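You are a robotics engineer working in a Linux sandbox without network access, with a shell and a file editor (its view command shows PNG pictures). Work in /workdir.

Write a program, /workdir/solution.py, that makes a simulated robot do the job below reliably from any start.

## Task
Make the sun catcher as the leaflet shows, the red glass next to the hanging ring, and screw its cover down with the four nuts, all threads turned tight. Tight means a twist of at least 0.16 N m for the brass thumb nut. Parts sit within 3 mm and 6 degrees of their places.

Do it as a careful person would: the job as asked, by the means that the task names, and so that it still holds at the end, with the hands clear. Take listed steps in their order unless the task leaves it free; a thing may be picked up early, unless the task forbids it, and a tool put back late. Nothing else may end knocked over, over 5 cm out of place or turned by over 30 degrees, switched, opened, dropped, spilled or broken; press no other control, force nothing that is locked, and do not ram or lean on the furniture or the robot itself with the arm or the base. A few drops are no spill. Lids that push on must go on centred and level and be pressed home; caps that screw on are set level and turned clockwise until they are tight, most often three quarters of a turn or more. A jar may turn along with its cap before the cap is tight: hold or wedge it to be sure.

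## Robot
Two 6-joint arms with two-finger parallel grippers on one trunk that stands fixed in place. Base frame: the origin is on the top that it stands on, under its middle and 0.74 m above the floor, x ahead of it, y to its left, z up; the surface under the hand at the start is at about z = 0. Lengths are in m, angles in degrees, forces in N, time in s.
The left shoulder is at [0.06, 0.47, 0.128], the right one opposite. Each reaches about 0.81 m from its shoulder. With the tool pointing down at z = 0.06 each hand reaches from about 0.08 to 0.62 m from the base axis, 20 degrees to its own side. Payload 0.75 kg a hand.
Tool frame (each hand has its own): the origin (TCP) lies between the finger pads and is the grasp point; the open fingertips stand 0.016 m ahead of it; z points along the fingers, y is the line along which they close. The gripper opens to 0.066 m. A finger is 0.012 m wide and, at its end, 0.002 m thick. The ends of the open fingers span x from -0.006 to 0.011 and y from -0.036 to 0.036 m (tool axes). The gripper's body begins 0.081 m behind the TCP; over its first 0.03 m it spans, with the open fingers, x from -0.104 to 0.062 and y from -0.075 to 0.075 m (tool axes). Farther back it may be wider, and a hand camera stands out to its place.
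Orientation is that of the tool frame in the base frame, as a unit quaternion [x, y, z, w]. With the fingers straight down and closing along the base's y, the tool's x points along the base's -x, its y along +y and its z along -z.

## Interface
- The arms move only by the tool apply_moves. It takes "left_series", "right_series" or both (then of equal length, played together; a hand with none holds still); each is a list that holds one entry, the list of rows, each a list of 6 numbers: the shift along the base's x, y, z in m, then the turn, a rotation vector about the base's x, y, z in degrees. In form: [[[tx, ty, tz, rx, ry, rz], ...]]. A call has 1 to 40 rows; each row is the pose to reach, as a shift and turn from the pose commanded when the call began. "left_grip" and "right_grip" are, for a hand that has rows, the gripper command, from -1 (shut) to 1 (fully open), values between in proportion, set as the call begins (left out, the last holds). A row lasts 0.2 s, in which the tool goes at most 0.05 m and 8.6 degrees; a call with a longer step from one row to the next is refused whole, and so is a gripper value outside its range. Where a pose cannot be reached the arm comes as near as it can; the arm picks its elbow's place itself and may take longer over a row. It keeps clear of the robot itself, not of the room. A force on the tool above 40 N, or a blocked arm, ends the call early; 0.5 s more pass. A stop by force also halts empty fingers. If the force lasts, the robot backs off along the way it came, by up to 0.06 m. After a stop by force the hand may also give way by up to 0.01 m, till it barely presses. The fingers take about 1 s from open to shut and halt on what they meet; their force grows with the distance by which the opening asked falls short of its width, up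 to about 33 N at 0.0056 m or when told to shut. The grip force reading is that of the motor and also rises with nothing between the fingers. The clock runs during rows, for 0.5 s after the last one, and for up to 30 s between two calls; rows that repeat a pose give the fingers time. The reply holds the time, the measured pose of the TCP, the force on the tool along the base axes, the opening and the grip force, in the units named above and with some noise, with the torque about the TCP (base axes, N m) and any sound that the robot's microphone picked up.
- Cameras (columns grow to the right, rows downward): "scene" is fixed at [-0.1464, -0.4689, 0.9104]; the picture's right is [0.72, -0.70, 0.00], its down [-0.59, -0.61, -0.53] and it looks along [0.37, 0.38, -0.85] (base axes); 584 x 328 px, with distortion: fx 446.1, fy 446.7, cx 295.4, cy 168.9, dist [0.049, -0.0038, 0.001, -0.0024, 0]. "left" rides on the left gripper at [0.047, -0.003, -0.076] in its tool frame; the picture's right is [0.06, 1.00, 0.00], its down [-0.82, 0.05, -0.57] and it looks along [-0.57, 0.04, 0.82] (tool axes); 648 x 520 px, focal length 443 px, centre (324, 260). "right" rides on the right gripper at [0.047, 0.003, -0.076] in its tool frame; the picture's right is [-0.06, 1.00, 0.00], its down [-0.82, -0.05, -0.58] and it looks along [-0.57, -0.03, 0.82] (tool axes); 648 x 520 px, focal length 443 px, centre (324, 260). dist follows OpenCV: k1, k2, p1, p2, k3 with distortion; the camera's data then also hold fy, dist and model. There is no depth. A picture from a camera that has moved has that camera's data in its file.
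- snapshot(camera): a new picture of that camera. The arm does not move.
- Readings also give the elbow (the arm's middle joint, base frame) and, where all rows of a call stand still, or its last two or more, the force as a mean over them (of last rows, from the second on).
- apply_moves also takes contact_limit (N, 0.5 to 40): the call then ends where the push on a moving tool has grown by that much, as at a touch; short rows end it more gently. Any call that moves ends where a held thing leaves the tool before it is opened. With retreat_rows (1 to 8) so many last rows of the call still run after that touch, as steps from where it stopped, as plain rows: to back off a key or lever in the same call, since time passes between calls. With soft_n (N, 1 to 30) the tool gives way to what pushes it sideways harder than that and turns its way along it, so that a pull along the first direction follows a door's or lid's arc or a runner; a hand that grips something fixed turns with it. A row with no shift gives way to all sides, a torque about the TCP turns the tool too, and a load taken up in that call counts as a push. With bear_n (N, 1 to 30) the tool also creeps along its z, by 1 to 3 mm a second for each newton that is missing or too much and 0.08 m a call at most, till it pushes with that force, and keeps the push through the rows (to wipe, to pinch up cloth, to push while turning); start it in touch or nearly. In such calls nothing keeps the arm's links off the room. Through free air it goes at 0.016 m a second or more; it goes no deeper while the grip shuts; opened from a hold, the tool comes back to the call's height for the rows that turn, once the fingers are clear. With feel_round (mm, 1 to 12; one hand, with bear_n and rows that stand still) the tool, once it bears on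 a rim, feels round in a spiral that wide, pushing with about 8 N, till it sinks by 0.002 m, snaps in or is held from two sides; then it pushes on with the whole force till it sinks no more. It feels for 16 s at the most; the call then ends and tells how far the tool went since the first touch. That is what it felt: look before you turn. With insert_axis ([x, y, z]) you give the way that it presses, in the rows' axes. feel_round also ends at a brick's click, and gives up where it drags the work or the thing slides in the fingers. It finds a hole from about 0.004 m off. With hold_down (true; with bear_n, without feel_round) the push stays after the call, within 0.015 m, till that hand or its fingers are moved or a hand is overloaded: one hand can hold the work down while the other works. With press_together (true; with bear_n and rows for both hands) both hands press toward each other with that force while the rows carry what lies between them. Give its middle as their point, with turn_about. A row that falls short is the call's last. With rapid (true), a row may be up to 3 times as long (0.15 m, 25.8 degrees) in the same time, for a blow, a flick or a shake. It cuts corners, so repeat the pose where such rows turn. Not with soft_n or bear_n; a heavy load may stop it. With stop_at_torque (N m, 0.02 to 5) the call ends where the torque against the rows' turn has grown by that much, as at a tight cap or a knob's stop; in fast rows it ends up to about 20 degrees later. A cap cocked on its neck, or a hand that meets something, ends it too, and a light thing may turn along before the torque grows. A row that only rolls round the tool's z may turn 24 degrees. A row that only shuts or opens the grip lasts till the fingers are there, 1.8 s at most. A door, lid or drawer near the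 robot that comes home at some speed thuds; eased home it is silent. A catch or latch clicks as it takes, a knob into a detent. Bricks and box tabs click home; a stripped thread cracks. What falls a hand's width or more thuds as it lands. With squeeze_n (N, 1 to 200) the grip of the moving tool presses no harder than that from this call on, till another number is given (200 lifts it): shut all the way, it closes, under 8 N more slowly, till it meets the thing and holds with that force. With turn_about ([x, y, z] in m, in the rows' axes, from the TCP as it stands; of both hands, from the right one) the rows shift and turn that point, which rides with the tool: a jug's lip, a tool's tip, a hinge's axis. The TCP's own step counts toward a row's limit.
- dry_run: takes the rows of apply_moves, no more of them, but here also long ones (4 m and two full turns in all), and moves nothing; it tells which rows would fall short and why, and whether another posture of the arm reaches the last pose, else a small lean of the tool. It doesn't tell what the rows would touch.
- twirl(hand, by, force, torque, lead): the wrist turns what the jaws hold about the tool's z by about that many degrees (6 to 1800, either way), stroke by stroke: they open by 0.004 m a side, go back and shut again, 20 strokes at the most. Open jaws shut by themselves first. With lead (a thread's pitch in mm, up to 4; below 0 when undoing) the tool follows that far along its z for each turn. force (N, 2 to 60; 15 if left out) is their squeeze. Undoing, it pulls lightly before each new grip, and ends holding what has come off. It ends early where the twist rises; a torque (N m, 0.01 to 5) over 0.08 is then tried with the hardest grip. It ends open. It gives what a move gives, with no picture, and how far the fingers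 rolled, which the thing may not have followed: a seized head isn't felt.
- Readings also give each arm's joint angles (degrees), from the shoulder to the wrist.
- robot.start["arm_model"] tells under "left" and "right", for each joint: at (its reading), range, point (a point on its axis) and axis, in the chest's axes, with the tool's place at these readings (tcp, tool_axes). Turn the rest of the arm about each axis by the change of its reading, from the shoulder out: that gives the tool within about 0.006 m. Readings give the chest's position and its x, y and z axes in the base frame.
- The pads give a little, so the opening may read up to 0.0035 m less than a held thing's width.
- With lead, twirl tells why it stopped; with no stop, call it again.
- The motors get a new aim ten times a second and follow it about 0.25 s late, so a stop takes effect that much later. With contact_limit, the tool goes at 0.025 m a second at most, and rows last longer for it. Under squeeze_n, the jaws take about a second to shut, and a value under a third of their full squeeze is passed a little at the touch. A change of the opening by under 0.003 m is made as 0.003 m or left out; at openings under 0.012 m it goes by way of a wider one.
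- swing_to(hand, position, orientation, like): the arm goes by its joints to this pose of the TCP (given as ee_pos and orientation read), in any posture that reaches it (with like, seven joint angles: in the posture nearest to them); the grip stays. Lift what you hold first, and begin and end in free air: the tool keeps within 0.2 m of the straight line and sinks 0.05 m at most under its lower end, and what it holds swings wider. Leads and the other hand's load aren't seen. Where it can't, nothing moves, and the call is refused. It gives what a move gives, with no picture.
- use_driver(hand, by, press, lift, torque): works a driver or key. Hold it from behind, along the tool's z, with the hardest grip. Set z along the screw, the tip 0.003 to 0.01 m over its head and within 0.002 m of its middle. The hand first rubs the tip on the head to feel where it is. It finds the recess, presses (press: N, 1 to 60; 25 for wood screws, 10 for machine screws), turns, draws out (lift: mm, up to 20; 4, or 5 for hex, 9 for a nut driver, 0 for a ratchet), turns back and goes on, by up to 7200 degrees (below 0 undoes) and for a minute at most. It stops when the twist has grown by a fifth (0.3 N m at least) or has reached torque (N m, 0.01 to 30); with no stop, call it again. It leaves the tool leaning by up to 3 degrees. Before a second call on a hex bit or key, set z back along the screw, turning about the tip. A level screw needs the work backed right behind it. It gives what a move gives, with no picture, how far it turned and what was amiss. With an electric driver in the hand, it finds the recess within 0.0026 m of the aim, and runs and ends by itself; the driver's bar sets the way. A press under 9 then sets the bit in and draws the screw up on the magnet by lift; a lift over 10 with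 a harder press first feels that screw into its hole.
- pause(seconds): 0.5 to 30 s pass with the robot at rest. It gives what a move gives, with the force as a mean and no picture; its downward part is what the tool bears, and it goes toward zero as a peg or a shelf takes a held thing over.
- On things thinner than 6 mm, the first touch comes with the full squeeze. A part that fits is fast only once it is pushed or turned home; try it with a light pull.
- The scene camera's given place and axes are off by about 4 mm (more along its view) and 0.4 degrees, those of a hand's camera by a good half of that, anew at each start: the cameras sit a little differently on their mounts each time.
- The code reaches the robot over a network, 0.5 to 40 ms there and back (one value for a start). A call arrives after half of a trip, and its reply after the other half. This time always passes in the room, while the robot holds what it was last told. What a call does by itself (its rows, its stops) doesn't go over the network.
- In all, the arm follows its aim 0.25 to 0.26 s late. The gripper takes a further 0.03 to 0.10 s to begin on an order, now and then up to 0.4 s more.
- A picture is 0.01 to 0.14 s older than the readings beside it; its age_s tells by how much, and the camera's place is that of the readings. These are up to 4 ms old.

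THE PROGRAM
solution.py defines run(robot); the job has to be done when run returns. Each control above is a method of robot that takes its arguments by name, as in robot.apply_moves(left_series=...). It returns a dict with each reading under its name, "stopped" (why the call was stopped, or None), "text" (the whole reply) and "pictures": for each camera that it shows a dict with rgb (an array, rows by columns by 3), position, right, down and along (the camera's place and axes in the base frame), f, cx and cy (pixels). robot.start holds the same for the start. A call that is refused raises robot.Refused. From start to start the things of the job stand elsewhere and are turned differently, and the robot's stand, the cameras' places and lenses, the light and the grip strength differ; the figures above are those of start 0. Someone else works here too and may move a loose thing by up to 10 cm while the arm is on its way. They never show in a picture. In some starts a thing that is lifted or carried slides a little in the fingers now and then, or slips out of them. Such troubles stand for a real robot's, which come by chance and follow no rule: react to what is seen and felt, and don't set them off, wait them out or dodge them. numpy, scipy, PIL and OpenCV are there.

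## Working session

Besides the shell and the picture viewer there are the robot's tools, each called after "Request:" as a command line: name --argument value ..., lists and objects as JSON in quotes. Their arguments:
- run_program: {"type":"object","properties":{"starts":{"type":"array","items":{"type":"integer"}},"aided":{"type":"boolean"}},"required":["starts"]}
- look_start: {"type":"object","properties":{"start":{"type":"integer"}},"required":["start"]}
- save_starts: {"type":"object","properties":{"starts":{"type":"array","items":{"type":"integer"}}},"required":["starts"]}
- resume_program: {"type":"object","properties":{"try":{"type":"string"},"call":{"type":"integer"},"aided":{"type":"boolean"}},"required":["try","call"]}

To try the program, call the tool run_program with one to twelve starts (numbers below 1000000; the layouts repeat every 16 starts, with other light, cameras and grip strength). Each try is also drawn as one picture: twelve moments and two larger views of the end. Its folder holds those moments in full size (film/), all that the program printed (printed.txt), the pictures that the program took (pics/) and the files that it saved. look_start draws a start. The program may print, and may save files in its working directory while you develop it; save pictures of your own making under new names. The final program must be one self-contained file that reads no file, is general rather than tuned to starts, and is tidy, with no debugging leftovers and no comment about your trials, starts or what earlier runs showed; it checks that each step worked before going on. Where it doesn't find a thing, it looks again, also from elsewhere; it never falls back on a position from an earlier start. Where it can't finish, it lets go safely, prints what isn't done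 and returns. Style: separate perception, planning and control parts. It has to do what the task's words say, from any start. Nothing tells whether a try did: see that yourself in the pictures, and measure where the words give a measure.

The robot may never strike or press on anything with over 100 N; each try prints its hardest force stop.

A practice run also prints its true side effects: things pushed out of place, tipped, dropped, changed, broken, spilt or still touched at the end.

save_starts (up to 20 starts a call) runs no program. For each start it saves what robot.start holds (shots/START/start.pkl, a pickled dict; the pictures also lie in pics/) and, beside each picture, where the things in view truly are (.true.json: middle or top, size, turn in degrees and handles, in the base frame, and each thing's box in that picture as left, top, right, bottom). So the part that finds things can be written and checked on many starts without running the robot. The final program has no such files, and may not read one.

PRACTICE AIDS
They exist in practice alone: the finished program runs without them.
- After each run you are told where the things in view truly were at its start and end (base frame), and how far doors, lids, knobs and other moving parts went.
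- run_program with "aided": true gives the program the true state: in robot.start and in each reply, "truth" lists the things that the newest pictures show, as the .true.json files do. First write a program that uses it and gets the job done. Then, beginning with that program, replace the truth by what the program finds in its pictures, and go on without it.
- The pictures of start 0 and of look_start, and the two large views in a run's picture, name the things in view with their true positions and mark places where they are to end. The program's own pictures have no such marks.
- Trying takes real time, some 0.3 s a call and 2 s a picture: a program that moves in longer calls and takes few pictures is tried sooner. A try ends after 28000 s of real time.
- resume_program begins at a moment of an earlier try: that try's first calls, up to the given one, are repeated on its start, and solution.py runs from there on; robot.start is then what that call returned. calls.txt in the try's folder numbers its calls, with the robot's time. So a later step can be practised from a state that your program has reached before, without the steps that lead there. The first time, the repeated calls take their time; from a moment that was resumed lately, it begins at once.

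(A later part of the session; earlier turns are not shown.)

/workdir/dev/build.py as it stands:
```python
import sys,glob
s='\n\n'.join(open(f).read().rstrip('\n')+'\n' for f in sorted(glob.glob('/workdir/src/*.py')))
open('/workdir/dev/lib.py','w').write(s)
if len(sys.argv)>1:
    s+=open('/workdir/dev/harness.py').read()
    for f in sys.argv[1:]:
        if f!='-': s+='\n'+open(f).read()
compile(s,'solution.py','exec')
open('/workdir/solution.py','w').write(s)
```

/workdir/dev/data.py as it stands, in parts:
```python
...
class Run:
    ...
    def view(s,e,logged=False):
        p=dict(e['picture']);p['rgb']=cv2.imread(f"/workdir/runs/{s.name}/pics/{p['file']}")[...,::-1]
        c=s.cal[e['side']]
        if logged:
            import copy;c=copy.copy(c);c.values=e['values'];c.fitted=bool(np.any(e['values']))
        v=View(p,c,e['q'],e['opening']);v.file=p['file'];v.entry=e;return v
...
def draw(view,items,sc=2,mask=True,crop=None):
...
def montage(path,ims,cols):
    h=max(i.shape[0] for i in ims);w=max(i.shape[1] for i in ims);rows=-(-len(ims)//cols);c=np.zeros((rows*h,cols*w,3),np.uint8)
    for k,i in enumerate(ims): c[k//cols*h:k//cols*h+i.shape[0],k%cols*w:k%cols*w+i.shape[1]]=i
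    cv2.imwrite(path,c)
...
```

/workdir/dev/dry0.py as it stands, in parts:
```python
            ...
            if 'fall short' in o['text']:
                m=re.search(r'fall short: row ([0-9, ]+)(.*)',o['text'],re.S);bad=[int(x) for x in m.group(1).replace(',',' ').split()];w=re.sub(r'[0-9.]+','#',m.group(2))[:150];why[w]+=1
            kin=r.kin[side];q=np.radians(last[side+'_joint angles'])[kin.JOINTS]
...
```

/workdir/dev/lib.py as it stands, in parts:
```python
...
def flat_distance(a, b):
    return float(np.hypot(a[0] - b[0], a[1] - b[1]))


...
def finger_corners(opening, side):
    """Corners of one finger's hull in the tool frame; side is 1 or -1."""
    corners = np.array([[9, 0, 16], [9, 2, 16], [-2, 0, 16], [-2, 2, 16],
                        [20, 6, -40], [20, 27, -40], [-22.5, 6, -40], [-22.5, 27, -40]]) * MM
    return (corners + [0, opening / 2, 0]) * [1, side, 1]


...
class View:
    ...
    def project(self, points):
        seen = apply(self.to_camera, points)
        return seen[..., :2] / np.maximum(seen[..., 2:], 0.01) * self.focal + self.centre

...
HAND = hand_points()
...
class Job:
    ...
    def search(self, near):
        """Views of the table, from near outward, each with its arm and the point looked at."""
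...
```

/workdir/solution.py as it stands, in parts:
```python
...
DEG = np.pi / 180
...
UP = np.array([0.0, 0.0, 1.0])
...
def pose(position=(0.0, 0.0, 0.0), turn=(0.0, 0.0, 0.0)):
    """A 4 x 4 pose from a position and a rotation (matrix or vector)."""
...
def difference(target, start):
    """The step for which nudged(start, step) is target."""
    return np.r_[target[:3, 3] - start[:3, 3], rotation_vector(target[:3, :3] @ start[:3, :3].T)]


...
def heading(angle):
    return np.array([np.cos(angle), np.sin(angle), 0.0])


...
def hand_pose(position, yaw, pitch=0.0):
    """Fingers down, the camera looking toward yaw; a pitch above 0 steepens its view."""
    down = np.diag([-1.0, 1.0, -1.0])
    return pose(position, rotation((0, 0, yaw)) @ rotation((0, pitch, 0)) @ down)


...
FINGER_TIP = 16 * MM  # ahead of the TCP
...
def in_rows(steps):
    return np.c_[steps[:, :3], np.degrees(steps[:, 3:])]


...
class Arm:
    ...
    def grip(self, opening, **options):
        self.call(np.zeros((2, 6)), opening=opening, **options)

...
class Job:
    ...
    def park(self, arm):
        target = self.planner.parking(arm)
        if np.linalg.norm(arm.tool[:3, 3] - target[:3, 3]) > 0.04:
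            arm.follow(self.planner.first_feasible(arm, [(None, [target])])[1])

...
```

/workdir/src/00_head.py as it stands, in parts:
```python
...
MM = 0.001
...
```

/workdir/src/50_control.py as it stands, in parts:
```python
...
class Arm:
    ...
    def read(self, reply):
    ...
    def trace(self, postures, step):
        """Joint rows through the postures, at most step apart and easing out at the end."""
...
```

View /workdir/start0/pics/000_scene.png

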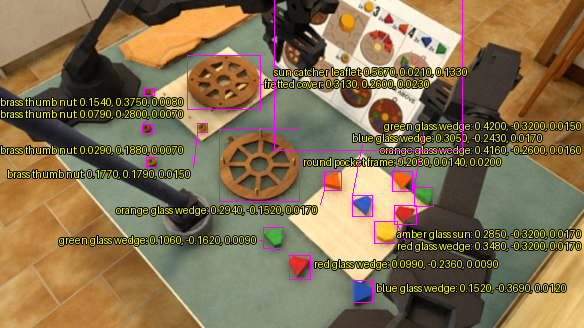

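```bash
cd /workdir && cat dev/dry1.py; python - <<'E'
import json,glob,numpy as np,pickle
for s in range(16):
    T={}
    for f in glob.glob(f'shots/{s}/pics/*.true.json')+glob.glob(f'shots/{s}/*.true.json'):
        d=json.load(open(f))
        d=d if isinstance(d,list) else d.get('things',d)
        for t in d: T[t['name'],tuple(t['centre'])]=t
    sh={'left':np.array([.06,.47]),'right':np.array([.06,-.47])}
    out=[]
    for n,t in T.items():
        c=np.array(t.get('centre',t.get('top',[0,0,0])))
        d=[np.linalg.norm(c[:2]-sh[a][:2]) for a in sh]
        a='left' if d[0]<d[1] else 'right'
        v=c[:2]-sh[a]
        if min(d)<.165: out.append('%s(%d %d %d;%d yaw-rad %d t%s)'%(n[0][:6],c[0]*1e3,c[1]*1e3,c[2]*1e3,min(d)*1e3,(t['yaw']-np.degrees(np.arctan2(v[1],v[0]))+180)%360-180,t.get('tilt')))
    print(s,len(T),' '.join(out))
print(t)
E
grep -c . runs/021_start8/trace.txt; grep -n "dry run refused" runs/021_start8/trace.txt | head -3; python dev/dry0.py | head -30
```

```text
import sys;sys.path.insert(0,'/workdir/dev')
from data import *
D=pickle.load(open('/tmp/dry.pkl','rb'));r=Run('021_start8');R=[]
for d in D:
    kin=r.kin[d['side']];q=d['q']
    for i,T in enumerate(d['poses'],1):
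        near=flat_distance(T[:3,3],kin.shoulder)
        bad=i in d['bad']
        if near>.3 and not bad: continue
        q2=kin.solve(T,kin.seed(T))
        if q2 is None: continue
        q2[5]=wrap(q2[5]);sg=1 if d['side']=='right' else -1
        R.append((bad,near,T[2,3],*np.degrees(q2),sg,bool(d['bad']) and i==d['bad'][0],*T[:3].ravel()))
R=np.array(R);pickle.dump(R,open('/tmp/dryR.pkl','wb'))
print(r.kin['right'].points,r.kin['right'].axes,np.degrees(r.kin['right'].limits).T,np.degrees(r.kin['right'].home))
B=R[R[:,10]==1];G=R[R[:,0]==0]
print(len(B),len(G));print('first bad: near z q1..q6');
for b in B[np.argsort(-B[:,1])][::9]: print((b[1:3]*1e3).round(),b[3:9].round(),b[9])
print('good nearest')
for b in G[np.argsort(G[:,1])][:160:10]: print((b[1:3]*1e3).round(),b[3:9].round(),b[9])
0 16 blue g(152 -369 12;136 yaw-rad 88 t18) brass (154 375 8;133 yaw-rad -78 t20)
1 16 blue g(110 -353 9;127 yaw-rad -51 t0)
2 16 blue g(101 -339 9;137 yaw-rad -133 t0)
3 16 blue g(158 -342 17;161 yaw-rad 155 t21)
4 16 
5 16 blue g(102 -331 9;145 yaw-rad 103 t0)
6 16 
7 16 
8 16 blue g(161 -352 9;155 yaw-rad 179 t0) brass (175 386 7;142 yaw-rad -23 t0) brass (93 309 7;164 yaw-rad 66 t0)
9 16 
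10 16 
11 16 
12 16 blue g(79 -342 9;129 yaw-rad 25 t0)
13 16 blue g(80 -323 9;148 yaw-rad 39 t0)
14 16 brass (67 333 7;137 yaw-rad 134 t0)
15 16 
{'name': 'slab glass board', 'centre': [0.329, -0.246, 0.004], 'size': [0.21, 0.25, 0.008], 'yaw': -87.0, 'tilt': 0, 'foot_top_z': [0.0, 0.008]}
470
220: 254  290.5      dry run refused right hand would fall short: row 3, 4, 5, 6, 7, 8 (row 3: the arm would meet the robot's body; short by 0.005 
221: 254  290.5      dry run refused right hand would fall short: row 16, 17, 18 (row 16: the arm would meet the robot's body; short by 0.008 m and
222: 254  290.5      dry run refused right hand would fall short: row 3, 4, 5, 6, 7 (row 3: the arm would meet the robot's body; short by 0.013 m a
1659 201
139 (row #: the arm would meet the robot's body; short by # m and # degrees; no clear posture reaches the last pose from here)
60 (row #: the arm would meet the robot's body; short by # m and # degrees; no clear posture reaches the last pose from here; it does with the tool turne
2 (row #: the arm would meet the robot's body; short by # m and # degrees; another posture of the arm reaches the last pose)
256 8 [3, 4, 5, 6, 7, 8] [ 168. -351.   75.] z [-0.12  0.07 -0.99] x [ 0.74 -0.66 -0.14] | end [ 156. -346.   29.] [-0.06  0.05 -1.  ] [ 0.72 -0.69 -0.08]
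259 8 [5, 6, 7, 8] [ 160. -342.   45.] z [-0.16 -0.06 -0.98] x [ 0.72 -0.69 -0.08] | end [ 158. -344.   29.] [-0.16 -0.06 -0.98] [ 0.72 -0.69 -0.07]
262 18 [16, 17, 18] [ 169. -352.   70.] z [-0.17  0.19 -0.97] x [-0.69  0.68  0.26] | end [ 166. -350.   29.] [-0.17  0.18 -0.97] [-0.69  0.67  0.25]
265 18 [16, 17, 18] [ 155. -348.   68.] z [ 0.06 -0.06 -1.  ] x [-0.72  0.69 -0.08] | end [ 158. -351.   28.] [ 0.06 -0.07 -1.  ] [-0.71  0.7  -0.09]
268 6 [3, 4, 5, 6] [ 172. -347.   45.] z [-0.39  0.17 -0.91] x [ 0.66 -0.63 -0.4 ] | end [ 166. -345.   30.] [-0.39  0.17 -0.91] [ 0.66 -0.64 -0.4 ]
271 17 [13, 14, 15, 16, 17] [ 179. -356.   73.] z [-0.28  0.3  -0.91] x [-0.89  0.27  0.36] | end [ 170. -352.   29.] [-0.28  0.3  -0.91] [-0.66  0.63  0.41]
274 17 [16, 17] [ 173. -349.   33.] z [-0.39  0.18 -0.9 ] x [-0.65  0.63  0.41] | end [ 171. -349.   28.] [-0.39  0.18 -0.9 ] [-0.65  0.64  0.41]
296 19 [14, 15, 16, 17, 18, 19] [ 165. -353.   77.] z [-0.21 -0.04 -0.98] x [-0.97  0.11  0.21] | end [ 156. -355.   30.] [-0.17 -0.06 -0.98] [-0.71  0.7   0.08]
299 12 [6, 7, 8, 9, 10, 11, 12] [ 159. -349.   77.] z [-0.14 -0.16 -0.98] x [ 0.8  -0.6  -0.02] | end [ 149. -352.   28.] [-0.03 -0.2  -0.98] [ 0.7  -0.71  0.12]
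302 19 [15, 16, 17, 18, 19] [ 169. -355.   77.] z [-0.29  0.07 -0.95] x [-0.91  0.3   0.3 ] | end [ 160. -355.   30.] [-0.28  0.06 -0.96] [-0.69  0.68  0.25]
```

```bash
cd /workdir && cat > dev/x_probe.py <<'E'
def experiment(robot):
    import re
    job=Job(robot);out=[]
    for arm in job.arms: job.park(arm)
    for arm,azs in ((job.arms[0],(50,85)),(job.arms[1],(-45,))):
      for opening,full in ((.046,True),(.066,False),(.02,False)):
        arm.grip(opening)
        for az in azs:
          for yaw in range(0,360,30):
            for pitch,roll,z in ([(p,r,.015) for p in (-35,-18,0,18,35) for r in (-15,0,15)]+[(0,0,h) for h in (.03,.05,.07,.1,.14)] if full and az==azs[0] else [(0,0,.015)]):
                rs=.19-np.arange(39)*.0025
                tools=[hand_pose(arm.kin.shoulder*[1,1,0]+r*heading(az*DEG)+z*UP,(az+yaw)*DEG,pitch*DEG)@pose(turn=(roll*DEG,0,0))@pose((0,0,-FINGER_TIP)) for r in rs]
                rows=in_rows(np.array([difference(t,arm.command) for t in tools]))
                try: text=robot._r.dry_run(**{arm.side+'_series':[rows.tolist()]})['text']
                except robot.Refused as e: text='REFUSED '+str(e)
                out.append(dict(side=arm.side,opening=opening,az=az,yaw=yaw,pitch=pitch,roll=roll,z=z,tools=tools,text=text))
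    _pk.dump(out,open('probe.pkl','wb'))
E
cp solution.py dev/sol_021.py; python dev/build.py dev/x_probe.py
```

```text
(no output)
```

Request:
run_program --starts '[1]'

```text
start 1: the program ran to its end; ended at 29 s after 576 calls; force stops 0; side effects: none; picture: runs/022_start1/film.png
truly, at the start (base frame, m): round pocket frame middle [0.355, 0.02, 0.02], turned 95.0 degrees; amber glass sun middle [0.337, -0.334, 0.017], turned -83.0 degrees; orange glass wedge middle [0.346, -0.163, 0.017], turned -34.0 degrees; red glass wedge middle [0.416, -0.359, 0.017], turned 152.0 degrees; red glass wedge middle [0.233, -0.233, 0.017], turned -114.0 degrees; orange glass wedge middle [0.45, -0.279, 0.017], turned 40.0 degrees; green glass wedge middle [0.148, -0.138, 0.009], turned 110.0 degrees; blue glass wedge middle [0.303, -0.255, 0.017], turned 75.0 degrees; blue glass wedge middle [0.11, -0.353, 0.009], turned 15.0 degrees; green glass wedge middle [0.428, -0.199, 0.017], turned -17.0 degrees; fretted cover middle [0.375, 0.262, 0.023], turned -86.0 degrees; brass thumb nut middle [0.08, 0.295, 0.007], turned 163.0 degrees; brass thumb nut middle [0.182, 0.273, 0.007], turned -105.0 degrees; brass thumb nut middle [0.241, 0.226, 0.015], turned -86.0 degrees; brass thumb nut middle [0.245, 0.172, 0.015], turned -86.0 degrees; slab glass board middle [0.341, -0.264, 0.004], turned -93.0 degrees
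truly, at the end (base frame, m): round pocket frame middle [0.355, 0.02, 0.02], turned 95.0 degrees; amber glass sun middle [0.337, -0.334, 0.017], turned -83.0 degrees; orange glass wedge middle [0.346, -0.163, 0.017], turned -34.0 degrees; red glass wedge middle [0.416, -0.359, 0.017], turned 152.0 degrees; red glass wedge middle [0.233, -0.233, 0.017], turned -114.0 degrees; orange glass wedge middle [0.45, -0.279, 0.017], turned 40.0 degrees; green glass wedge middle [0.148, -0.138, 0.009], turned 110.0 degrees; blue glass wedge middle [0.303, -0.255, 0.017], turned 75.0 degrees; blue glass wedge middle [0.11, -0.353, 0.009], turned 15.0 degrees; green glass wedge middle [0.428, -0.199, 0.017], turned -17.0 degrees; fretted cover middle [0.375, 0.262, 0.023], turned -86.0 degrees; brass thumb nut middle [0.08, 0.295, 0.007], turned 163.0 degrees; brass thumb nut middle [0.182, 0.273, 0.007], turned -105.0 degrees; brass thumb nut middle [0.241, 0.226, 0.015], turned -86.0 degrees; brass thumb nut middle [0.245, 0.172, 0.015], turned -86.0 degrees; slab glass board middle [0.341, -0.264, 0.004], turned -93.0 degrees
```

```bash
cd /workdir && cat > dev/probe1.py <<'E'
import sys;sys.path.insert(0,'/workdir/dev')
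from data import *
import re,collections
D=pickle.load(open('runs/022_start1/probe.pkl','rb'))
tab=collections.defaultdict(dict);why=collections.Counter()
for d in D:
    m=re.search(r'fall short: row ([0-9, ]+)(.*)',d['text'],re.S)
    if m:
        bad=[int(x) for x in m.group(1).replace(',',' ').split()];w=re.sub(r'[0-9.]+','#',m.group(2))[:50];why[w]+=1
        d['r']=190-(bad[0]-1)*2.5+2.5;d['body']="body" in w
    else: d['r']=95;d['body']=None;why[d['text'][:50]]+=1
    tab[d['side'],d['opening'],d['az'],d['pitch'],d['roll'],d['z']][d['yaw']]='%4.0f%s'%(d['r'],' ' if d['body'] else '*')
print(why)
print(' '*34,' '.join('%5d'%y for y in range(0,360,30)))
for k,v in tab.items(): print('%-34s'%' '.join(map(str,k)),' '.join(v.values()))
print(D[5]['text'])
pickle.dump(D,open('/tmp/probe.pkl','wb'))
E
python dev/probe1.py
```

```text
Counter({"(row #: the arm would meet the robot's body; short": 474, '(row #: joint # at its end (# is at the shoulder);': 46, 'every row is in reach': 44})
                                       0    30    60    90   120   150   180   210   240   270   300   330
right 0.046 50 -35 -15 0.015        192   188   168   148   132   122   192*  192*  152   192   192   192 
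right 0.046 50 -35 0 0.015          192   192   192   170   145   125   192*  115   135   160   192   192 
right 0.046 50 -35 15 0.015         192   192   192   192   162   192*  110   112   128   140   158   185 
right 0.046 50 -18 -15 0.015        192   172   165   148   142   130   192*  192*  168   192   192   192 
right 0.046 50 -18 0 0.015          192   185   180   165   158   138   192*  125   152   162   175   180 
right 0.046 50 -18 15 0.015         188   192   192   192   182   192*  118   120   138   145   155   172 
right 0.046 50 0 -15 0.015          135   145   152   148   152   150   192*  192*  192   192   192   165 
right 0.046 50 0 0 0.015            140   150   170   165   170   160   192*  150   170   162   170   160 
right 0.046 50 0 15 0.015           140   150   188   192   192   192*  135   145   152   148   152   150 
right 0.046 50 18 -15 0.015         120   125   135   145   155   182   192*  192   192   192   180   145 
right 0.046 50 18 0 0.015           120   125   152   162   175   190   192   175   180   162   160   140 
right 0.046 50 18 15 0.015          120   130   168   192   192   192   192   172   165   148   142   130 
right 0.046 50 35 -15 0.015         115   118   132   140   160   192   192   192   192   192   162   135 
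right 0.046 50 35 0 0.015           115   120   138   160   192   192   192   192   192   170   145   130 
right 0.046 50 35 15 0.015          115   122   152   192   192   192   192   190   168   148   135   125 
right 0.046 50 0 0 0.03             132   140   162   162   165   155   192*  142   165   162   165   152 
right 0.046 50 0 0 0.05             128   135   152   155   155   145   192*  135   152   152   155   145 
right 0.046 50 0 0 0.07             125   130   145   145   145   135   192*  125   140   145   145   138 
right 0.046 50 0 0 0.1               95*   95*   95*   95*   95*   95*  192*   95*   95*   95*   95*   95*
right 0.046 50 0 0 0.14              95*   95*   95*   95*   95*   95*  192*   95*   95*   95*   95*   95*
right 0.046 85 0 0 0.015            135   155   162   158   160   192*  192*  155   160   158   160   148 
right 0.066 50 0 0 0.015            138   150   178   172   178   162   192*  150   178   172   180   162 
right 0.066 85 0 0 0.015            132   160   172   168   168   192*  192*  160   170   168   168   152 
right 0.02 50 0 0 0.015             142   150   160   150   158   155   192*  150   158   150   158   158 
right 0.02 85 0 0 0.015             135   150   148   145   150   192*  192*  150   148   145   152   140 
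left 0.046 -45 -35 -15 0.015        192   188   160   142   130   115   110   192*  160   192   192   192 
left 0.046 -45 -35 0 0.015          192   192   192   160   138   118   192*  125   145   168   192   192 
left 0.046 -45 -35 15 0.015         192   192   192   192   150   192*  192*  120   132   148   168   190 
left 0.046 -45 -18 -15 0.015        190   172   158   148   140   122   115   192*  180   192   192   192 
left 0.046 -45 -18 0 0.015          192   180   178   162   152   128   192*  138   158   165   182   185 
left 0.046 -45 -18 15 0.015         192   192   192   192   168   192*  192*  130   142   148   165   172 
left 0.046 -45 0 -15 0.015          140   150   152   148   155   148   138   192*  192   192   192   155 
left 0.046 -45 0 0 0.015            140   160   170   162   170   152   192*  160   170   165   172   152 
left 0.046 -45 0 15 0.015           138   162   192   192   192   192*  192*  150   152   148   155   148 
left 0.046 -45 18 -15 0.015         120   132   142   148   162   172   192   192   192   192   170   130 
left 0.046 -45 18 0 0.015           120   138   160   165   182   175   192   190   178   165   155   130 
left 0.046 -45 18 15 0.015          120   145   178   192   192   192   192*  182   158   148   138   128 
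left 0.046 -45 35 -15 0.015         115   125   138   148   168   192   192   192   192   192   152   125 
left 0.046 -45 35 0 0.015           112   130   145   168   192   192   192   192   192   160   140   122 
left 0.046 -45 35 15 0.015          115   132   162   192   192   192   192   192   158   142   132   120 
left 0.046 -45 0 0 0.03             132   152   165   162   165   145   192*  155   168   162   165   145 
left 0.046 -45 0 0 0.05             128   145   158   155   155   138   192*  145   155   155   155   138 
left 0.046 -45 0 0 0.07             125   138   148   145   142   130   192*  135   145   145   145   135 
left 0.046 -45 0 0 0.1               95*   95*   95*   95*   95*   95*  192*   95*   95*   95*   95*   95*
left 0.046 -45 0 0 0.14              95*   95*   95*   95*   95*   95*  192*   95*   95*   95*   95*   95*
left 0.066 -45 0 0 0.015            135   162   180   175   178   152   192*  162   180   175   180   152 
left 0.02 -45 0 0 0.015             142   158   160   150   160   152   192*  155   158   150   160   152 
right hand would fall short: row 3, 4, 5, 6, 7, 8, 9, 10, 11, 12, 13, 14, 15, 16, 17, 18, 19, 20, 21, 22, 23, 24, 25, 26, 27, 28, 29, 30, 31, 32, 33, 34, 35, 36, 37, 38, 39 (row 3: the arm would meet the robot's body; short by 0.005 m and 0.0 degrees; no clear posture reaches the last pose from here)
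```

```bash
cd /workdir && cat > dev/probe2.py <<'E'
import sys;sys.path.insert(0,'/workdir/dev')
from data import *
from scipy.optimize import differential_evolution,minimize
D=[d for d in pickle.load(open('/tmp/probe.pkl','rb')) if d['body'] or d['body'] is None]
T=np.array([d['tools'] for d in D]);r=np.array([d['r'] for d in D])-1.25;op=np.array([d['opening'] for d in D]);S=np.array([[.06,.47 if d['side']=='left' else -.47] for d in D])
rs=190-np.arange(39)*2.5;T=T[:,::2];rs=rs[::2]
def bound(P,R,H,m,box=0):
    X=np.einsum('nkij,npj->nkpi',T[:,:,:3,:3],P)+T[:,:,None,:3,3]
    V=X[...,:2]-S[:,None,None]
    h=np.linalg.norm(np.maximum(np.abs(V)-box,0),axis=-1)-R
    g=np.hypot(np.maximum(h,0),np.maximum(0,X[...,2]-H))+np.minimum(np.maximum(h,X[...,2]-H),0)-m
    g=g.min(axis=2)
    out=[]
    for row in g:
        k=np.argmax(row<0) if (row<0).any() else None
        out.append(93.75 if k is None else 191.25 if k==0 else rs[k]+5*(-row[k])/(row[k-1]-row[k]))
    return np.array(out)
def pts(p):
    x0,x1,y0,y1,z0,z1,X0,X1,Y1=p
    a=np.array([[x0,y0,z0],[x1,y0,z0]]);b=np.array([[X0,Y1,z1],[X1,Y1,z1]])
    F=np.concatenate([np.linspace(a[0],b[0],5),np.linspace(a[1],b[1],5)])*MM
    return np.concatenate([(F[None]+np.c_[0*op,op/2,0*op][:,None])*[1,s,1] for s in(-1,1)],axis=1)
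def show(name,b):
    e=b-r;print(name,'rms %.1f'%np.sqrt(np.mean(e**2)),np.percentile(e,[0,2,10,50,90,98,100]))
    return e
HP=np.broadcast_to(HAND[HAND[:,2]>-.125],(len(D),)+HAND[HAND[:,2]>-.125].shape)
F=np.array([np.concatenate([finger_corners(o,s) for s in(-1,1)]) for o in op])
for name,P in (('fingers',F),('hand+fingers',np.concatenate([F,HP],axis=1))):
    f=lambda x:np.mean(np.abs(bound(P,x[0]*MM,x[1]*MM,x[2]*MM)-r))
    o=minimize(f,[80,60,30],method='Nelder-Mead',options=dict(maxfev=120,initial_simplex=[[80,60,30],[60,60,30],[80,90,30],[80,60,50]]));print(o.x);e=show(name,bound(P,*o.x*MM))
E
python dev/probe2.py
```

```text
[73.05 52.05 47.95]
fingers rms 9.1 [-38.6  -25.33  -8.71   0.    10.9   16.9   20.38]
[101.41  77.06  12.51]
hand+fingers rms 6.0 [-17.76 -13.84  -5.24   0.     8.45  16.52  26.63]
```

```bash
cd /workdir && cat > dev/probe3.py <<'E'
exec(open('dev/probe2.py').read().split("HP=np")[0])
def P(p):
    x0,x1,y0,z0,X0,X1,Y1,z1,bx0,bx1,by,bz,wx0,wx1,wy,wz=p*MM
    f=np.array([[x0,y0,z0],[x1,y0,z0],[X0,Y1,z1],[X1,Y1,z1]])
    f=np.concatenate([(f[None]+np.c_[0*op,op/2,0*op][:,None])*[1,s,1] for s in(-1,1)],axis=1)
    b=np.array([[x,s*by,bz] for x in(bx0,(bx0+bx1)/2,bx1) for s in(-1,1)]+[[x,s*wy,wz] for x in(wx0,wx1) for s in(-1,1)])
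    return np.concatenate([f,np.broadcast_to(b,(len(op),)+b.shape)],axis=1)
x0=np.array([-2,9,2,16,-22,20,27,-40,-104,62,28,-81,-40,40,75,-81, 80,60,35,0.])
res=lambda x:np.r_[bound(P(x[:16]),*x[16:19]*MM,abs(x[19])*MM)-r,(x-x0)*.15]
for box in (1,50):
    x1=x0.copy();x1[19]=box;x1[16]-=box
    o=least_squares(res,x1,diff_step=None,x_scale=10,loss='soft_l1',f_scale=3,max_nfev=25,jac='2-point')
    print(o.x.round(0));e=show('fit',bound(P(o.x[:16]),*o.x[16:19]*MM,abs(o.x[19])*MM))
import collections
tab=collections.defaultdict(list)
for d,x in zip(D,e): tab[d['side'],d['opening'],d['az'],d['pitch'],d['roll'],d['z']].append('%4.0f'%x)
for k,v in list(tab.items())[:26:2]: print('%-34s'%' '.join(map(str,k)),' '.join(v))
E
time python dev/probe3.py
```

```text
[  -3.    7.    6.  -12.  -18.   18.   17.  -49. -104.   59.   26.  -93.  -27.   29.   66.  -94.   53.   77.   32.   28.]
fit rms 3.6 [-11.06  -6.32  -3.16   0.     5.     8.82  20.  ]
[  -3.    7.    6.  -13.  -18.   19.   17.  -50. -110.   61.    7.  -98.  -23.   29.   65.  -97.   45.   74.   39.   29.]
fit rms 3.2 [-10.6   -6.18  -3.22   0.     4.54   7.66  17.5 ]
right 0.046 50 -35 -15 0.015          0    5   -1   -2   -0   -4    2    0    0    0
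right 0.046 50 -35 15 0.015           0    0    0    0   -4    1    4    3    4    6    8
right 0.046 50 -18 0 0.015            0   -0    0    1   -1   -1    8    2    3    4   -0
right 0.046 50 0 -15 0.015            3    5   -0   -1   -1   -0    0    0    0   -2
right 0.046 50 0 15 0.015             0    9    5    0    0    2    4   -1   -1   -1    1
right 0.046 50 18 0 0.015             0    9    3    3    4    2    0   18   -0    3   -3   -3
right 0.046 50 35 -15 0.015          -1    2    0    5    3    0    0    0    0    0   -4   -2
right 0.046 50 35 15 0.015           -4    8    2    0    0    0    0    2   -1   -2   -0   -4
right 0.046 50 0 0 0.05               2    8    1   -0   -3   -4    4   -1    2   -1   -0
right 0.046 50 0 0 0.1                0    0    0    0    0    0    0    0    0    0    0
right 0.046 85 0 0 0.015             -1   -6   -4   -1   -1   -7   -2   -1   -1    5
right 0.066 85 0 0 0.015             -1   -7   -6   -1    1   -8   -4   -1    1    5
right 0.02 85 0 0 0.015               0   -7    0   -1   -3   -8   -0   -1   -5    6
real	0m27.941s
user	0m28.339s
sys	0m2.067s
```

```bash
cd /workdir && python - <<'E'
import re,glob,collections
rows=[]
for p in sorted(glob.glob('runs/021_*')):
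    L=open(p+'/trace.txt').read().split('\n');cur=None
    for l in L:
        m=re.search(r'take (\w) (\w+?)(\d) \[.* t(\d+)\]',l)
        if m: cur=dict(run=p[9:],kind=m[2],n=l.split()[0],tilt=int(m[4]),lean=None,enter=0,press=0,end='');rows.append(cur)
        if not cur: continue
        m=re.search(r'grasp \w -> lean (\d+) room (-?\d+) stretch (\d+)',l)
        if m and cur['lean'] is None: cur['lean']=int(m[1]);cur['room']=int(m[2]);cur['st']=int(m[3])
        if re.search(r' enter ',l) and '!!' not in l: cur['enter']+=1
        if 'press' in l and cur['enter']: cur['press']+=1
        if 'set_down' in l and not cur['end']: cur['end']='relay'
        if '!!' in l and not cur['end']: cur['end']=l.split('!!')[1][:60]
        if 'DONE' in l: cur['end']=cur['end'] or 'ok';cur=None
tab=collections.defaultdict(collections.Counter)
for r in rows:
    k='brass' if r['kind']=='brass' else 'cover' if r['kind']=='cover' else 'glass'
    tab[k,-1 if r['lean'] is None else r['lean']//8*8][r['end']+(' p%d'%r['press'] if r['end']=='ok' else '')]+=1
for k in sorted(tab): print(k,dict(tab[k]))
E
cat runs/021_start{12,16,18,8}/printed.txt | cut -c1-170 | uniq -c | head -70
```

```text
('brass', 0) {'relay': 8, 'ok p0': 25, ' take the left arm was stopped: stopped in row 5 (left hand)': 1, ' take the fingers do not get down beside the part': 1, 'ok p1': 6, ' find_frame the left hand finds no way there': 7, ' enter the left arm cannot reach [ 0.26 -0.09  0.06]': 1}
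('brass', 16) {'relay': 3}
('cover', 0) {'ok p0': 6, 'ok p1': 2}
('glass', -1) {' grasp the right hand finds no way there': 8}
('glass', 0) {'ok p0': 60, 'ok p1': 9, ' bring the left arm was stopped: stopped in row 6 (left hand': 1, ' take the right arm was stopped: stopped in row 5 (right han': 1}
('glass', 8) {'ok p0': 9, 'ok p1': 6, ' enter the right arm cannot reach [0.37 0.03 0.03]': 1, 'relay': 1}
('glass', 16) {'ok p1': 3, " take the fingers did not close on the part's faces": 7, 'relay': 1, ' take the right arm was stopped: stopped in row 3 (right han': 1, 'ok p0': 1}
('glass', 24) {' enter the frame is no longer where it was': 1}
('glass', 32) {'ok p0': 1}
      1 put the red glass in pocket 1: the right arm cannot reach [0.37 0.03 0.03]
      7 put the orange glass in pocket 2: the fingers did not close on the part's faces
      1 Giving up at this step: put the orange glass in pocket 2
      1 Not done: the orange glass in pocket 2 is not in place; the orange glass in pocket 7 is not in place; the blue glass in pocket 4 is not in place; the blue glass in pocket
      1 put the sun: the right arm was stopped: stopped in row 5 (right hand): the held thing left the tool; the commanded pose is now the measured one
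      1 put the sun: no such part is to be seen
      7 put the orange glass in pocket 2: there is no bare place to put the part down
      1 Giving up at this step: put the orange glass in pocket 2
      1 Not done: the orange glass in pocket 2 is not in place; the orange glass in pocket 7 is not in place; the blue glass in pocket 4 is not in place; the blue glass in pocket
      1 put the blue glass in pocket 4: the frame is no longer where it was
      6 put the blue glass in pocket 4: there is no bare place to put the part down
      1 Giving up at this step: put the blue glass in pocket 4
      1 Not done: the blue glass in pocket 4 is not in place; the blue glass in pocket 5 is not in place; the green glass in pocket 3 is not in place; the green glass in pocket 6
      1 put the blue glass in pocket 5: the right arm was stopped: stopped in row 3 (right hand): the held thing left the tool; the commanded pose is now the measured one
      6 put the blue glass in pocket 5: the right hand finds no way there
      1 Giving up at this step: put the blue glass in pocket 5
      1 Not done: the blue glass in pocket 5 is not in place; the green glass in pocket 3 is not in place; the green glass in pocket 6 is not in place; the cover is not in place;
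```

```bash
cd /workdir && for s in 7 13 9; do echo "== $s"; a=$(grep -m1 "make_snug" runs/021_start$s/trace.txt | awk '{print $1}'); python dev/nuts.py 021_start$s $a $((a+420)) | cut -c1-150 | head -42; done
```

```text
== 7

736 r [357 -83  35] gf20 w22.0 z44 fr0.00| [330]0.11(-30)
746 r [356 -84  34] gf20 w22.0 z42 fr-0.07| [330]-0.10(-131 c2) STOP
753 r [354 -89  33] gf20 w21.5 z42 fr-0.07| [-90]-0.11(-85)
764 l [229  21  35] gf20 w22.0 z46 fr-0.07| [329]0.11(-31)
773 l [228  21  34] gf20 w22.0 z46 fr-0.07| [329]-0.18(-102 c1) STOP
783 l [346  29  35] gf20 w22.0 z44 fr-0.07| [329]0.16(-31)
792 l [344  30  34] gf20 w22.0 z46 fr-0.07| [329]0.18(-46)
800 l [345  30  33] gf20 w21.6 z46 fr-0.08| [329]-0.16(29 c-1) STOP
814 r [234 -93  35] gf20 w22.0 z43 fr-0.08| [330]0.11(-31)
823 r [233 -92  34] gf20 w22.0 z42 fr-0.08| [330]-0.22(135 c1) STOP
835 r [349 -86  34] gf20 w21.7 z42 fr0.13| 0.15(13 c-1) 0.16(12) 0.07(10) 0.20(10)
851 r [349 -86  33] gf20 w22.0 z44 fr0.15| 0.22(11 c1) 0.18(6) 0.18(1) 0.34(8)
865 r [349 -87  33] gf20 w22.0 z44 fr0.10| 0.13(-0) 0.32(4) 0.21(2) 0.20(-0)
879 r [349 -86  33] gf20 w21.9 z43 fr0.11| 0.21(-0) 0.32(-0) 0.24(2) 0.17(-0)
894 r [349 -86  33] gf20 w21.8 z43 fr0.13| 0.18(-0) 0.21(-0) 0.27(1) 0.19(-0)
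909 r [349 -86  33] gf20 w21.7 z44 fr0.14| 0.18(-0) 0.22(-0) 0.29(1) 0.21(-0)
923 r [349 -86  33] gf20 w21.6 z42 fr0.12| 0.27(-0) 0.15(-0) 0.32(1) 0.23(2)
939 r [349 -85  33] gf20 w21.6 z41 fr0.12| 0.26(10) 0.23(12) 0.23(12) 0.30(11)
956 r [350 -84  33] gf20 w22.0 z44 fr0.12| 0.21(-0) 0.23(-0) 0.18(-0) 0.43(-0)
970 r [350 -84  33] gf20 w22.0 z42 fr0.13| 0.18(-0) 0.26(-0) 0.20(-0) 0.25(3)
985 r [351 -82  33] gf20 w22.0 z44 fr0.13| 0.15(-0) 0.32(-0) 0.21(-0) 0.24(-0)
1001 r [351 -82  33] gf20 w22.0 z45 fr0.13| 0.17(-0) 0.28(-0) 0.19(-0) 0.29(-0)
1016 r [350 -82  33] gf20 w21.6 z42 fr0.16| 0.30(-0) 0.21(-0) 0.31(1) 0.28(11)
1031 r [351 -82  33] gf20 w22.0 z42 fr0.15| 0.19(-0) 0.28(-0) 0.17(-0) 0.25(1)
1047 r [351 -82  33] gf20 w22.0 z44 fr0.14| 0.18(-0) 0.26(-0) 0.15(-0) 0.31(-0)
1063 r [351 -82  33] gf20 w22.0 z45 fr0.12| 0.21(-0) 0.27(1) 0.16(-0) 0.21(-0)
1079 r [351 -82  33] gf20 w22.0 z45 fr0.12| 0.17(-0) 0.33(-0) 0.21(-0) 0.36(-0)
1093 r [351 -83  33] gf20 w22.0 z43 fr0.13| 0.21(-0) 0.37(-0) 0.21(-0) 0.27(-0)
1108 r [351 -83  33] gf20 w22.0 z43 fr0.13| 0.17(-0) 0.29(-0) 0.14(-0) 0.32(-0)
1124 r [350 -84  33] gf20 w22.0 z43 fr0.12| 0.17(-1 c1) 0.28(-0) 0.20(-0) 0.27(-0)
1140 r [349 -86  33] gf20 w22.0 z42 fr0.12| 0.18(-0) 0.34(-0) 0.23(-0) 0.23(-0)
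== 13

735 r [347 -28  35] gf32 w21.8 z45 fr0.00| [329]0.07(-31)
743 r [346 -29  34] gf30 w21.8 z41 fr-0.07| [329]0.18(-37)
753 r [346 -29  33] gf31 w21.4 z45 fr-0.09| [330]-0.20(-0 c1) STOP
761 r [345 -30  33] gf31 w21.4 z44 fr-0.01| [-90]-0.16(-1 c-1)
773 l [237  97  35] gf31 w21.8 z47 fr-0.01| [330]-0.26(13) STOP
781 l [237  97  35] gf31 w21.4 z48 fr-0.03| [330]-0.19(52) STOP
792 l [354  89  35] gf31 w21.8 z49 fr-0.03| [330]0.13(-29)
800 l [354  89  34] gf31 w21.4 z50 fr-0.04| [330]-0.21(121) STOP
814 r [229 -19  35] gf31 w21.8 z42 fr-0.04| [330]-0.15(-137) STOP
824 r [228 -20  34] gf31 w21.8 z43 fr-0.11| [329]-0.12(24) STOP
836 r [345 -29  33] gf31 w21.8 z42 fr0.10| 0.36(-0 c1) 0.27(-0) 0.16(-0) 0.41(-0 c1)
851 r [343 -31  33] gf31 w21.8 z43 fr0.09| 0.29(1) 0.32(-1 c1) 0.16(-0) 0.36(-0)
865 r [342 -33  33] gf31 w21.8 z43 fr0.09| 0.20(-0 c1) 0.28(-0) 0.14(-0) 0.39(-0)
879 r [341 -35  33] gf31 w21.8 z43 fr0.11| 0.27(-0) 0.36(-0) 0.14(-0 c1) 0.36(-0)
898 l [241  96  35] gf31 w21.4 z50 fr0.11| 0.17(11) 0.18(12) 0.15(12) 0.17(12)
912 l [242  96  35] gf31 w21.8 z51 fr0.09| 0.20(11) 0.18(12) 0.23(12) 0.33(12)
929 l [242  96  34] gf31 w21.8 z51 fr0.12| 0.30(4) 0.29(11) 0.25(11) 0.28(12)
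944 l [242  96  34] gf30 w21.8 z52 fr0.15| 0.19(2) 0.36(4) 0.35(11 c1) 0.31(11)
961 l [363  73  34] gf31 w21.8 z50 fr0.14| 0.17(11) 0.21(9) 0.27(4) 0.37(7 c1)
975 l [363  72  34] gf31 w21.8 z50 fr0.13| 0.27(-0) 0.45(4) 0.30(1 c1) 0.19(-0)
989 l [363  73  34] gf30 w21.8 z48 fr0.12| 0.23(-0) 0.41(1) 0.35(1) 0.21(-0)
1003 l [363  73  34] gf31 w21.8 z49 fr0.10| 0.25(-0) 0.33(1) 0.38(-0 c1) 0.19(1)
1020 r [225 -19  34] gf31 w21.8 z44 fr0.11| 0.12(11) 0.13(12) 0.12(12) 0.20(12)
1036 r [225 -19  34] gf32 w21.4 z44 fr0.11| 0.20(7) 0.27(11) 0.28(12) 0.27(10 c1)
1051 r [223 -16  34] gf31 w21.8 z46 fr0.08| 0.13(2) 0.35(3) 0.29(11 c1) 0.33(11)
1066 r [335 -42  33] gf31 w21.8 z42 fr0.11| 0.15(-0) 0.39(-0) 0.21(-0) 0.15(-0)
1081 r [336 -40  33] gf31 w21.8 z44 fr0.10| 0.14(-0) 0.40(-1 c1) 0.29(-0) 0.27(-0)
1100 l [249 101  34] gf31 w21.8 z50 fr0.10| 0.11(11) 0.10(11 c1) 0.19(12) 0.12(12)
1115 l [249 101  34] gf31 w21.8 z50 fr0.13| 0.15(12) 0.14(12) 0.25(7) 0.23(11)
1130 l [250 101  34] gf31 w21.8 z49 fr0.10| 0.27(11) 0.28(11) 0.18(-0) 0.31(5)
== 9

718 l [323 103  35] gf33 w21.6 z48 fr0.00| [330]0.20(-30)
726 l [323 103  34] gf33 w21.6 z48 fr-0.12| [330]-0.15(-124 c-1) STOP
733 l [323 103  33] gf33 w21.6 z47 fr-0.12| [-90]-0.24(-85)
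745 r [221 -27  35] gf33 w21.3 z49 fr-0.12| [330]0.18(-30)
753 r [221 -28  34] gf33 w21.3 z50 fr-0.13| [330]-0.28(-119) STOP
765 l [206  89  35] gf33 w21.8 z48 fr-0.13| [330]0.18(-28 c-2)
773 l [204  86  34] gf33 w21.8 z49 fr-0.14| [330]-0.30(-147) STOP
785 r [337 -13  35] gf33 w21.8 z49 fr-0.14| [330]0.12(-32 c1)
793 r [337 -14  34] gf33 w21.6 z51 fr-0.12| [329]-0.25(-159 c2) STOP
809 l [321  98  34] gf33 w21.3 z50 fr0.14| 0.21(11) 0.17(12) 0.24(12) 0.29(11)
824 l [323  97  33] gf33 w21.8 z49 fr0.13| 0.20(11) 0.23(-0) 0.40(4) 0.48(10)
843 r [217 -31  33] gf33 w21.8 z50 fr0.15| 0.27(-0) 0.33(-0) 0.28(-0) 0.49(1)
860 l [207  87  33] gf33 w21.3 z49 fr0.14| 0.49(5) 0.45(4) 0.26(-0) 0.55(-0)
877 r [333 -21  33] gf33 w21.8 z49 fr0.13| 0.24(10) 0.28(11) 0.30(-0) 0.36(10)
892 r [333 -21  33] gf33 w21.8 z49 fr0.11| 0.20(-0) 0.41(5) 0.45(10) 0.38(4)
909 l [324  96  33] gf33 w21.8 z49 fr0.14| 0.29(8) 0.30(1) 0.43(10) 0.49(9)
926 r [216 -30  33] gf33 w21.8 z50 fr0.12| 0.25(-0) 0.46(-0 c1) 0.13(-0) 0.21(-0)
941 r [216 -29  33] gf33 w21.8 z50 fr0.15| 0.21(-1 c1) 0.42(-0) 0.27(-0) 0.41(-0)
958 l [208  88  33] gf33 w21.8 z49 fr0.17| 0.31(-0) 0.47(-0) 0.24(-0) 0.53(-0)
975 r [333 -21  33] gf33 w21.6 z49 fr0.12| 0.40(4) 0.44(9) 0.27(1) 0.29(-0)
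```

```bash
cd /workdir && grep -n "left the tool\|stopped in row" -A28 runs/021_start10/trace.txt | cut -c1-190 | head -75
```

```text
116: 166  183.3      press R -> : [-0.0002, -0.0002, -0.008] | stopped in row 3 (right hand): it sank and bears again, or is held from two sides; the commanded pose is now the measured one F
117- 166  183.3      offset R -> <-0.3 0.6 0.9|0.6 -0.0 -0.2> 
118- 166  183.3    offset R -> <-0.3 0.6 0.9|0.6 -0.0 -0.2> 
119- 167  184.4    grip R 0.042 -> 41.9 
120- 168  185.9  = R 
121- 168  185.9  confirm red7 R
122- 168  185.9    sits #194 red7 -> True 
123- 168  185.9  = True 
124- 168  185.9  DONE red7 state 169 [345 11 13 y-104 t0]
125- 168  185.9  seat_glass orange1
126- 168  185.9    seek orange1
127- 168  185.9      examine R orange (334 -201 12)
128- 175  193.8        find_solid #199 #202 -> fit([335 -215 16 y93 t1] s0.98 v1.00 n323) 
129- 175  193.8      = [335 -215 16 y93 t1] 
130- 175  193.8    = R [335 -215 16 y93 t1] 
131- 175  193.8    take R orange1 [335 -215 16 y93 t1]
132- 175  193.8      grasp R -> lean 0 room 82 stretch 373 stops 2 
133- 179  202.3      refit #207 -> <0.8 0.5 1.8|0.6 -1.7 -0.0> s0.98 v1.00 
134- 181  203.3      settle R -> True [ 1.   1.2 -0.1] 
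135- 182  204.6      settle R -> True [-0.3  0.1  0.3] 
136- 183  205.9      grip R 0.000 -> 33.9 
137- 184  207.5      refit #212 -> <-0.2 0.2 -0.1|0.7 1.0 0.2> s0.90 v0.74 
138- 184  207.5    bring R orange1 R
139- 187  213.2      refit #216 -> <-0.1 -0.2 0.4|-0.4 -0.6 -0.2> s0.90 v0.77 
140- 187  213.2    = [20 48 0 y68 t0] 
141- 187  213.2    enter R R [20 48 0 y68 t0] 0.009
142- 189  214.9      refit #218 -> <0.0 -0.0 0.1|0.2 0.4 0.2> s0.90 v0.74 
143- 189  214.9      offset R -> <-1.4 -0.7 11.7|-0.2 0.4 -0.2> 
144- 191  215.8      refit #220 -> <0.0 -0.0 0.1|-0.0 -0.0 0.0> s0.86 v0.73 
--
181: 223  247.8      press R -> : [0.0001, -0.0012, -0.0079] | stopped in row 3 (right hand): it sank and bears again, or is held from two sides; the commanded pose is now the measured one F
182- 223  247.8      offset R -> <-0.0 -1.0 1.6|-0.2 0.2 0.0> 
183- 223  247.8    offset R -> <-0.0 -1.0 1.6|-0.2 0.2 0.0> 
184- 225  249.6    grip R 0.042 -> 41.9 
185- 226  251.1  = R 
186- 226  251.1  confirm orange6 R
187- 226  251.1    sits #257 orange6 -> True 
188- 226  251.1  = True 
189- 226  251.1  DONE orange6 state 227 [345 11 12 y-104 t0]
190- 226  251.1  seat_glass blue3
191- 226  251.1    seek blue3
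192- 226  251.1      examine R blue (348 -274 12)
193- 233  258.8        find_solid #262 #265 -> fit([349 -276 17 y161 t0] s0.95 v1.00 n376) 
194- 233  258.8      = [349 -276 17 y161 t0] 
195- 233  258.8    = R [349 -276 17 y161 t0] 
196- 233  258.8    take R blue3 [349 -276 17 y161 t0]
197- 233  258.8      grasp R -> lean 18 room 58 stretch 349 stops 2 
198- 236  263.3      refit #268 -> <0.1 0.4 -0.7|0.4 -0.2 0.2> s0.90 v1.00 
199- 238  264.3      settle R -> True [ 1.   0.8 -1.2] 
200- 240  266.6      settle R -> True [ 0.9  1.2 -0.8] 
201- 241  267.7      grip R 0.000 -> 35.8 
202- 242  269.2      refit #275 -> <-1.4 -0.1 1.3|-0.0 -1.2 -0.6> s0.88 v0.84 
203- 242  269.2    bring R blue3 R
204- 246  279.1      refit #279 -> <-0.2 0.3 -0.6|0.4 1.6 0.8> s0.85 v0.85 
205- 246  279.1    = [-48 20 0 y158 t0] 
206- 246  279.1    enter R R [-48 20 0 y158 t0] 0.009
207- 248  280.8      refit #281 -> <0.0 -0.5 1.0|-0.3 -0.9 -0.4> s0.87 v0.85 
208- 248  280.8      offset R -> <-1.2 -0.0 12.7|0.4 -0.7 -0.6> 
209- 250  281.7      refit #283 -> <0.1 0.0 -0.1|-0.1 -0.3 -0.1> s0.91 v0.85 
--
468: 501  662.9    !! take the left arm was stopped: stopped in row 5 (left hand): the held thing left the tool; the commanded pose is now the measured one
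469: 501  662.9  !! start_nut the left arm was stopped: stopped in row 5 (left hand): the held thing left the tool; the commanded pose is now the measured one
470- 501  662.9  recover 
471- 502  664.0    grip L 0.008 -> 8.0 
472- 505  668.4  start_nut brass2
473- 505  668.4    seek brass2
474- 505  668.4      examine L brass (242 185 12)
475- 511  673.5        find_solid #557 #560 -> fit([242 185 11 y6 t3] s0.84 v1.00 n151) 
476- 511  673.5      = [242 185 11 y6 t3] 
477- 511  673.5    = L [242 185 11 y6 t3] 
478- 511  673.5    take L brass2 [242 185 11 y6 t3]
479- 511  673.5      grasp L -> lean 0 room 70 stretch 339 stops 2 
480- 514  675.5      refit #563 -> <-0.1 0.7 -0.4|-1.9 0.6 0.3> s0.78 v1.00 
481- 516  676.5      settle L -> True [ 0.9 -1.1  0.2] 
482- 518  678.5      settle L -> False [ 0.4 -1.4 -5.2] 
```

```bash
cd /workdir && cat > /tmp/v.py <<'E'
import sys;sys.path.insert(0,'/workdir/dev')
from data import *
r=Run('021_start10')
ims=[]
L=[e for e in r.entries if e['side']=='left' and 535<=int(e['picture']['file'].split('_')[0])<=564]
for e in L:
    v=r.view(e,True)
    for t in e['truth'] or []:
        if 'nut' in t['name'] and flat_distance(t['centre'],(.24,.185))<.04:
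            print(v.file,t)
            ims.append(draw(v,[],3,False,(v.project(np.array(t['centre'])),60)))
montage('dev/a.png',ims[:8],4)
E
python /tmp/v.py; sed -n 452,500p runs/021_start10/trace.txt | cut -c1-170
```

```text
538_left.png {'name': 'brass thumb nut', 'centre': [0.241, 0.222, 0.015], 'size': [0.023, 0.023, 0.013], 'yaw': -88.0, 'tilt': 0, 'foot_top_z': [0.008, 0.021]}
541_left.png {'name': 'brass thumb nut', 'centre': [0.241, 0.222, 0.015], 'size': [0.023, 0.023, 0.013], 'yaw': -88.0, 'tilt': 0, 'foot_top_z': [0.008, 0.021]}
544_left.png {'name': 'brass thumb nut', 'centre': [0.241, 0.222, 0.015], 'size': [0.023, 0.023, 0.013], 'yaw': -88.0, 'tilt': 0, 'foot_top_z': [0.008, 0.021]}
554_left.png {'name': 'brass thumb nut', 'centre': [0.242, 0.19, 0.015], 'size': [0.023, 0.023, 0.013], 'yaw': 88.0, 'tilt': 180, 'foot_top_z': [0.008, 0.021]}
557_left.png {'name': 'brass thumb nut', 'centre': [0.242, 0.19, 0.015], 'size': [0.023, 0.023, 0.013], 'yaw': 88.0, 'tilt': 180, 'foot_top_z': [0.008, 0.021]}
560_left.png {'name': 'brass thumb nut', 'centre': [0.242, 0.19, 0.015], 'size': [0.023, 0.023, 0.013], 'yaw': 88.0, 'tilt': 180, 'foot_top_z': [0.008, 0.021]}
563_left.png {'name': 'brass thumb nut', 'centre': [0.242, 0.19, 0.015], 'size': [0.023, 0.023, 0.013], 'yaw': 88.0, 'tilt': 180, 'foot_top_z': [0.008, 0.021]}
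 483  642.3    roll  -> 142 False q6 -22 tw 0.13 gf 33  ver [345  11  24] y-103 t0 nut [390 -59  35] y55 t0 
 484  643.6    grip R 0.041 -> 41.6 
 485  645.0  = True 
 485  645.0  DONE brass0 state 485 [344 9 12 y-103 t0]
 485  645.0  start_nut brass2
 485  645.0    seek brass2
 485  645.0      examine L brass (241 216 12)
 493  655.1        find_solid #538 #541 -> fit([242 217 15 y-11 t3] s0.93 v1.00 n170) 
 493  655.1      = [242 217 15 y-11 t3] 
 493  655.1    = L [242 217 15 y-11 t3] 
 493  655.1    take L brass2 [242 217 15 y-11 t3]
 493  655.1      grasp L -> lean 0 room 75 stretch 312 stops 2 
 496  657.6      refit #544 -> <0.1 -0.2 0.1|-3.2 -0.4 1.1> s0.85 v1.00 
 498  658.6      settle L -> True [-0.2 -1.4 -0.6] 
 499  659.9      settle L -> True [-0.6 -0.2 -0.5] 
 500  661.0      grip L 0.000 -> 21.4 
 501  662.9    !! take the left arm was stopped: stopped in row 5 (left hand): the held thing left the tool; the commanded pose is now the measured one
 501  662.9  !! start_nut the left arm was stopped: stopped in row 5 (left hand): the held thing left the tool; the commanded pose is now the measured one
 501  662.9  recover 
 502  664.0    grip L 0.008 -> 8.0 
 505  668.4  start_nut brass2
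 505  668.4    seek brass2
 505  668.4      examine L brass (242 185 12)
 511  673.5        find_solid #557 #560 -> fit([242 185 11 y6 t3] s0.84 v1.00 n151) 
 511  673.5      = [242 185 11 y6 t3] 
 511  673.5    = L [242 185 11 y6 t3] 
 511  673.5    take L brass2 [242 185 11 y6 t3]
 511  673.5      grasp L -> lean 0 room 70 stretch 339 stops 2 
 514  675.5      refit #563 -> <-0.1 0.7 -0.4|-1.9 0.6 0.3> s0.78 v1.00 
 516  676.5      settle L -> True [ 0.9 -1.1  0.2] 
 518  678.5      settle L -> False [ 0.4 -1.4 -5.2] 
 518  678.5    !! take the fingers do not get down beside the part
 518  678.5  !! start_nut the fingers do not get down beside the part
 518  678.5  recover 
 519  680.0  start_nut brass2
 519  680.0    seek brass2
 519  680.0      examine L brass (242 185 11)
 525  687.4        find_solid #571 #574 -> fit([242 186 11 y7 t3] s0.82 v1.00 n146) 
 525  687.4      = [242 186 11 y7 t3] 
 525  687.4    = L [242 186 11 y7 t3] 
 525  687.4    take L brass2 [242 186 11 y7 t3]
 525  687.4      grasp L -> lean 0 room 70 stretch 338 stops 2 
 528  689.3      refit #577 -> <-0.3 -0.1 0.9|-2.0 0.5 -0.3> s0.75 v1.00 
 530  690.3      settle L -> True [ 0.  -0.4  1.4] 
 531  691.4      settle L -> True [-0.7  0.6 -0.8] 
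 532  692.6      grip L 0.000 -> 21.4 
 533  694.1      refit #582 -> <0.0 0.9 0.3|-0.8 -4.6 -0.6> s0.68 v0.75 
 533  694.1    bring L brass2 L
 536  697.6      refit #586 -> <-0.2 -0.0 0.4|1.1 0.4 -0.6> s0.69 v0.74 
```

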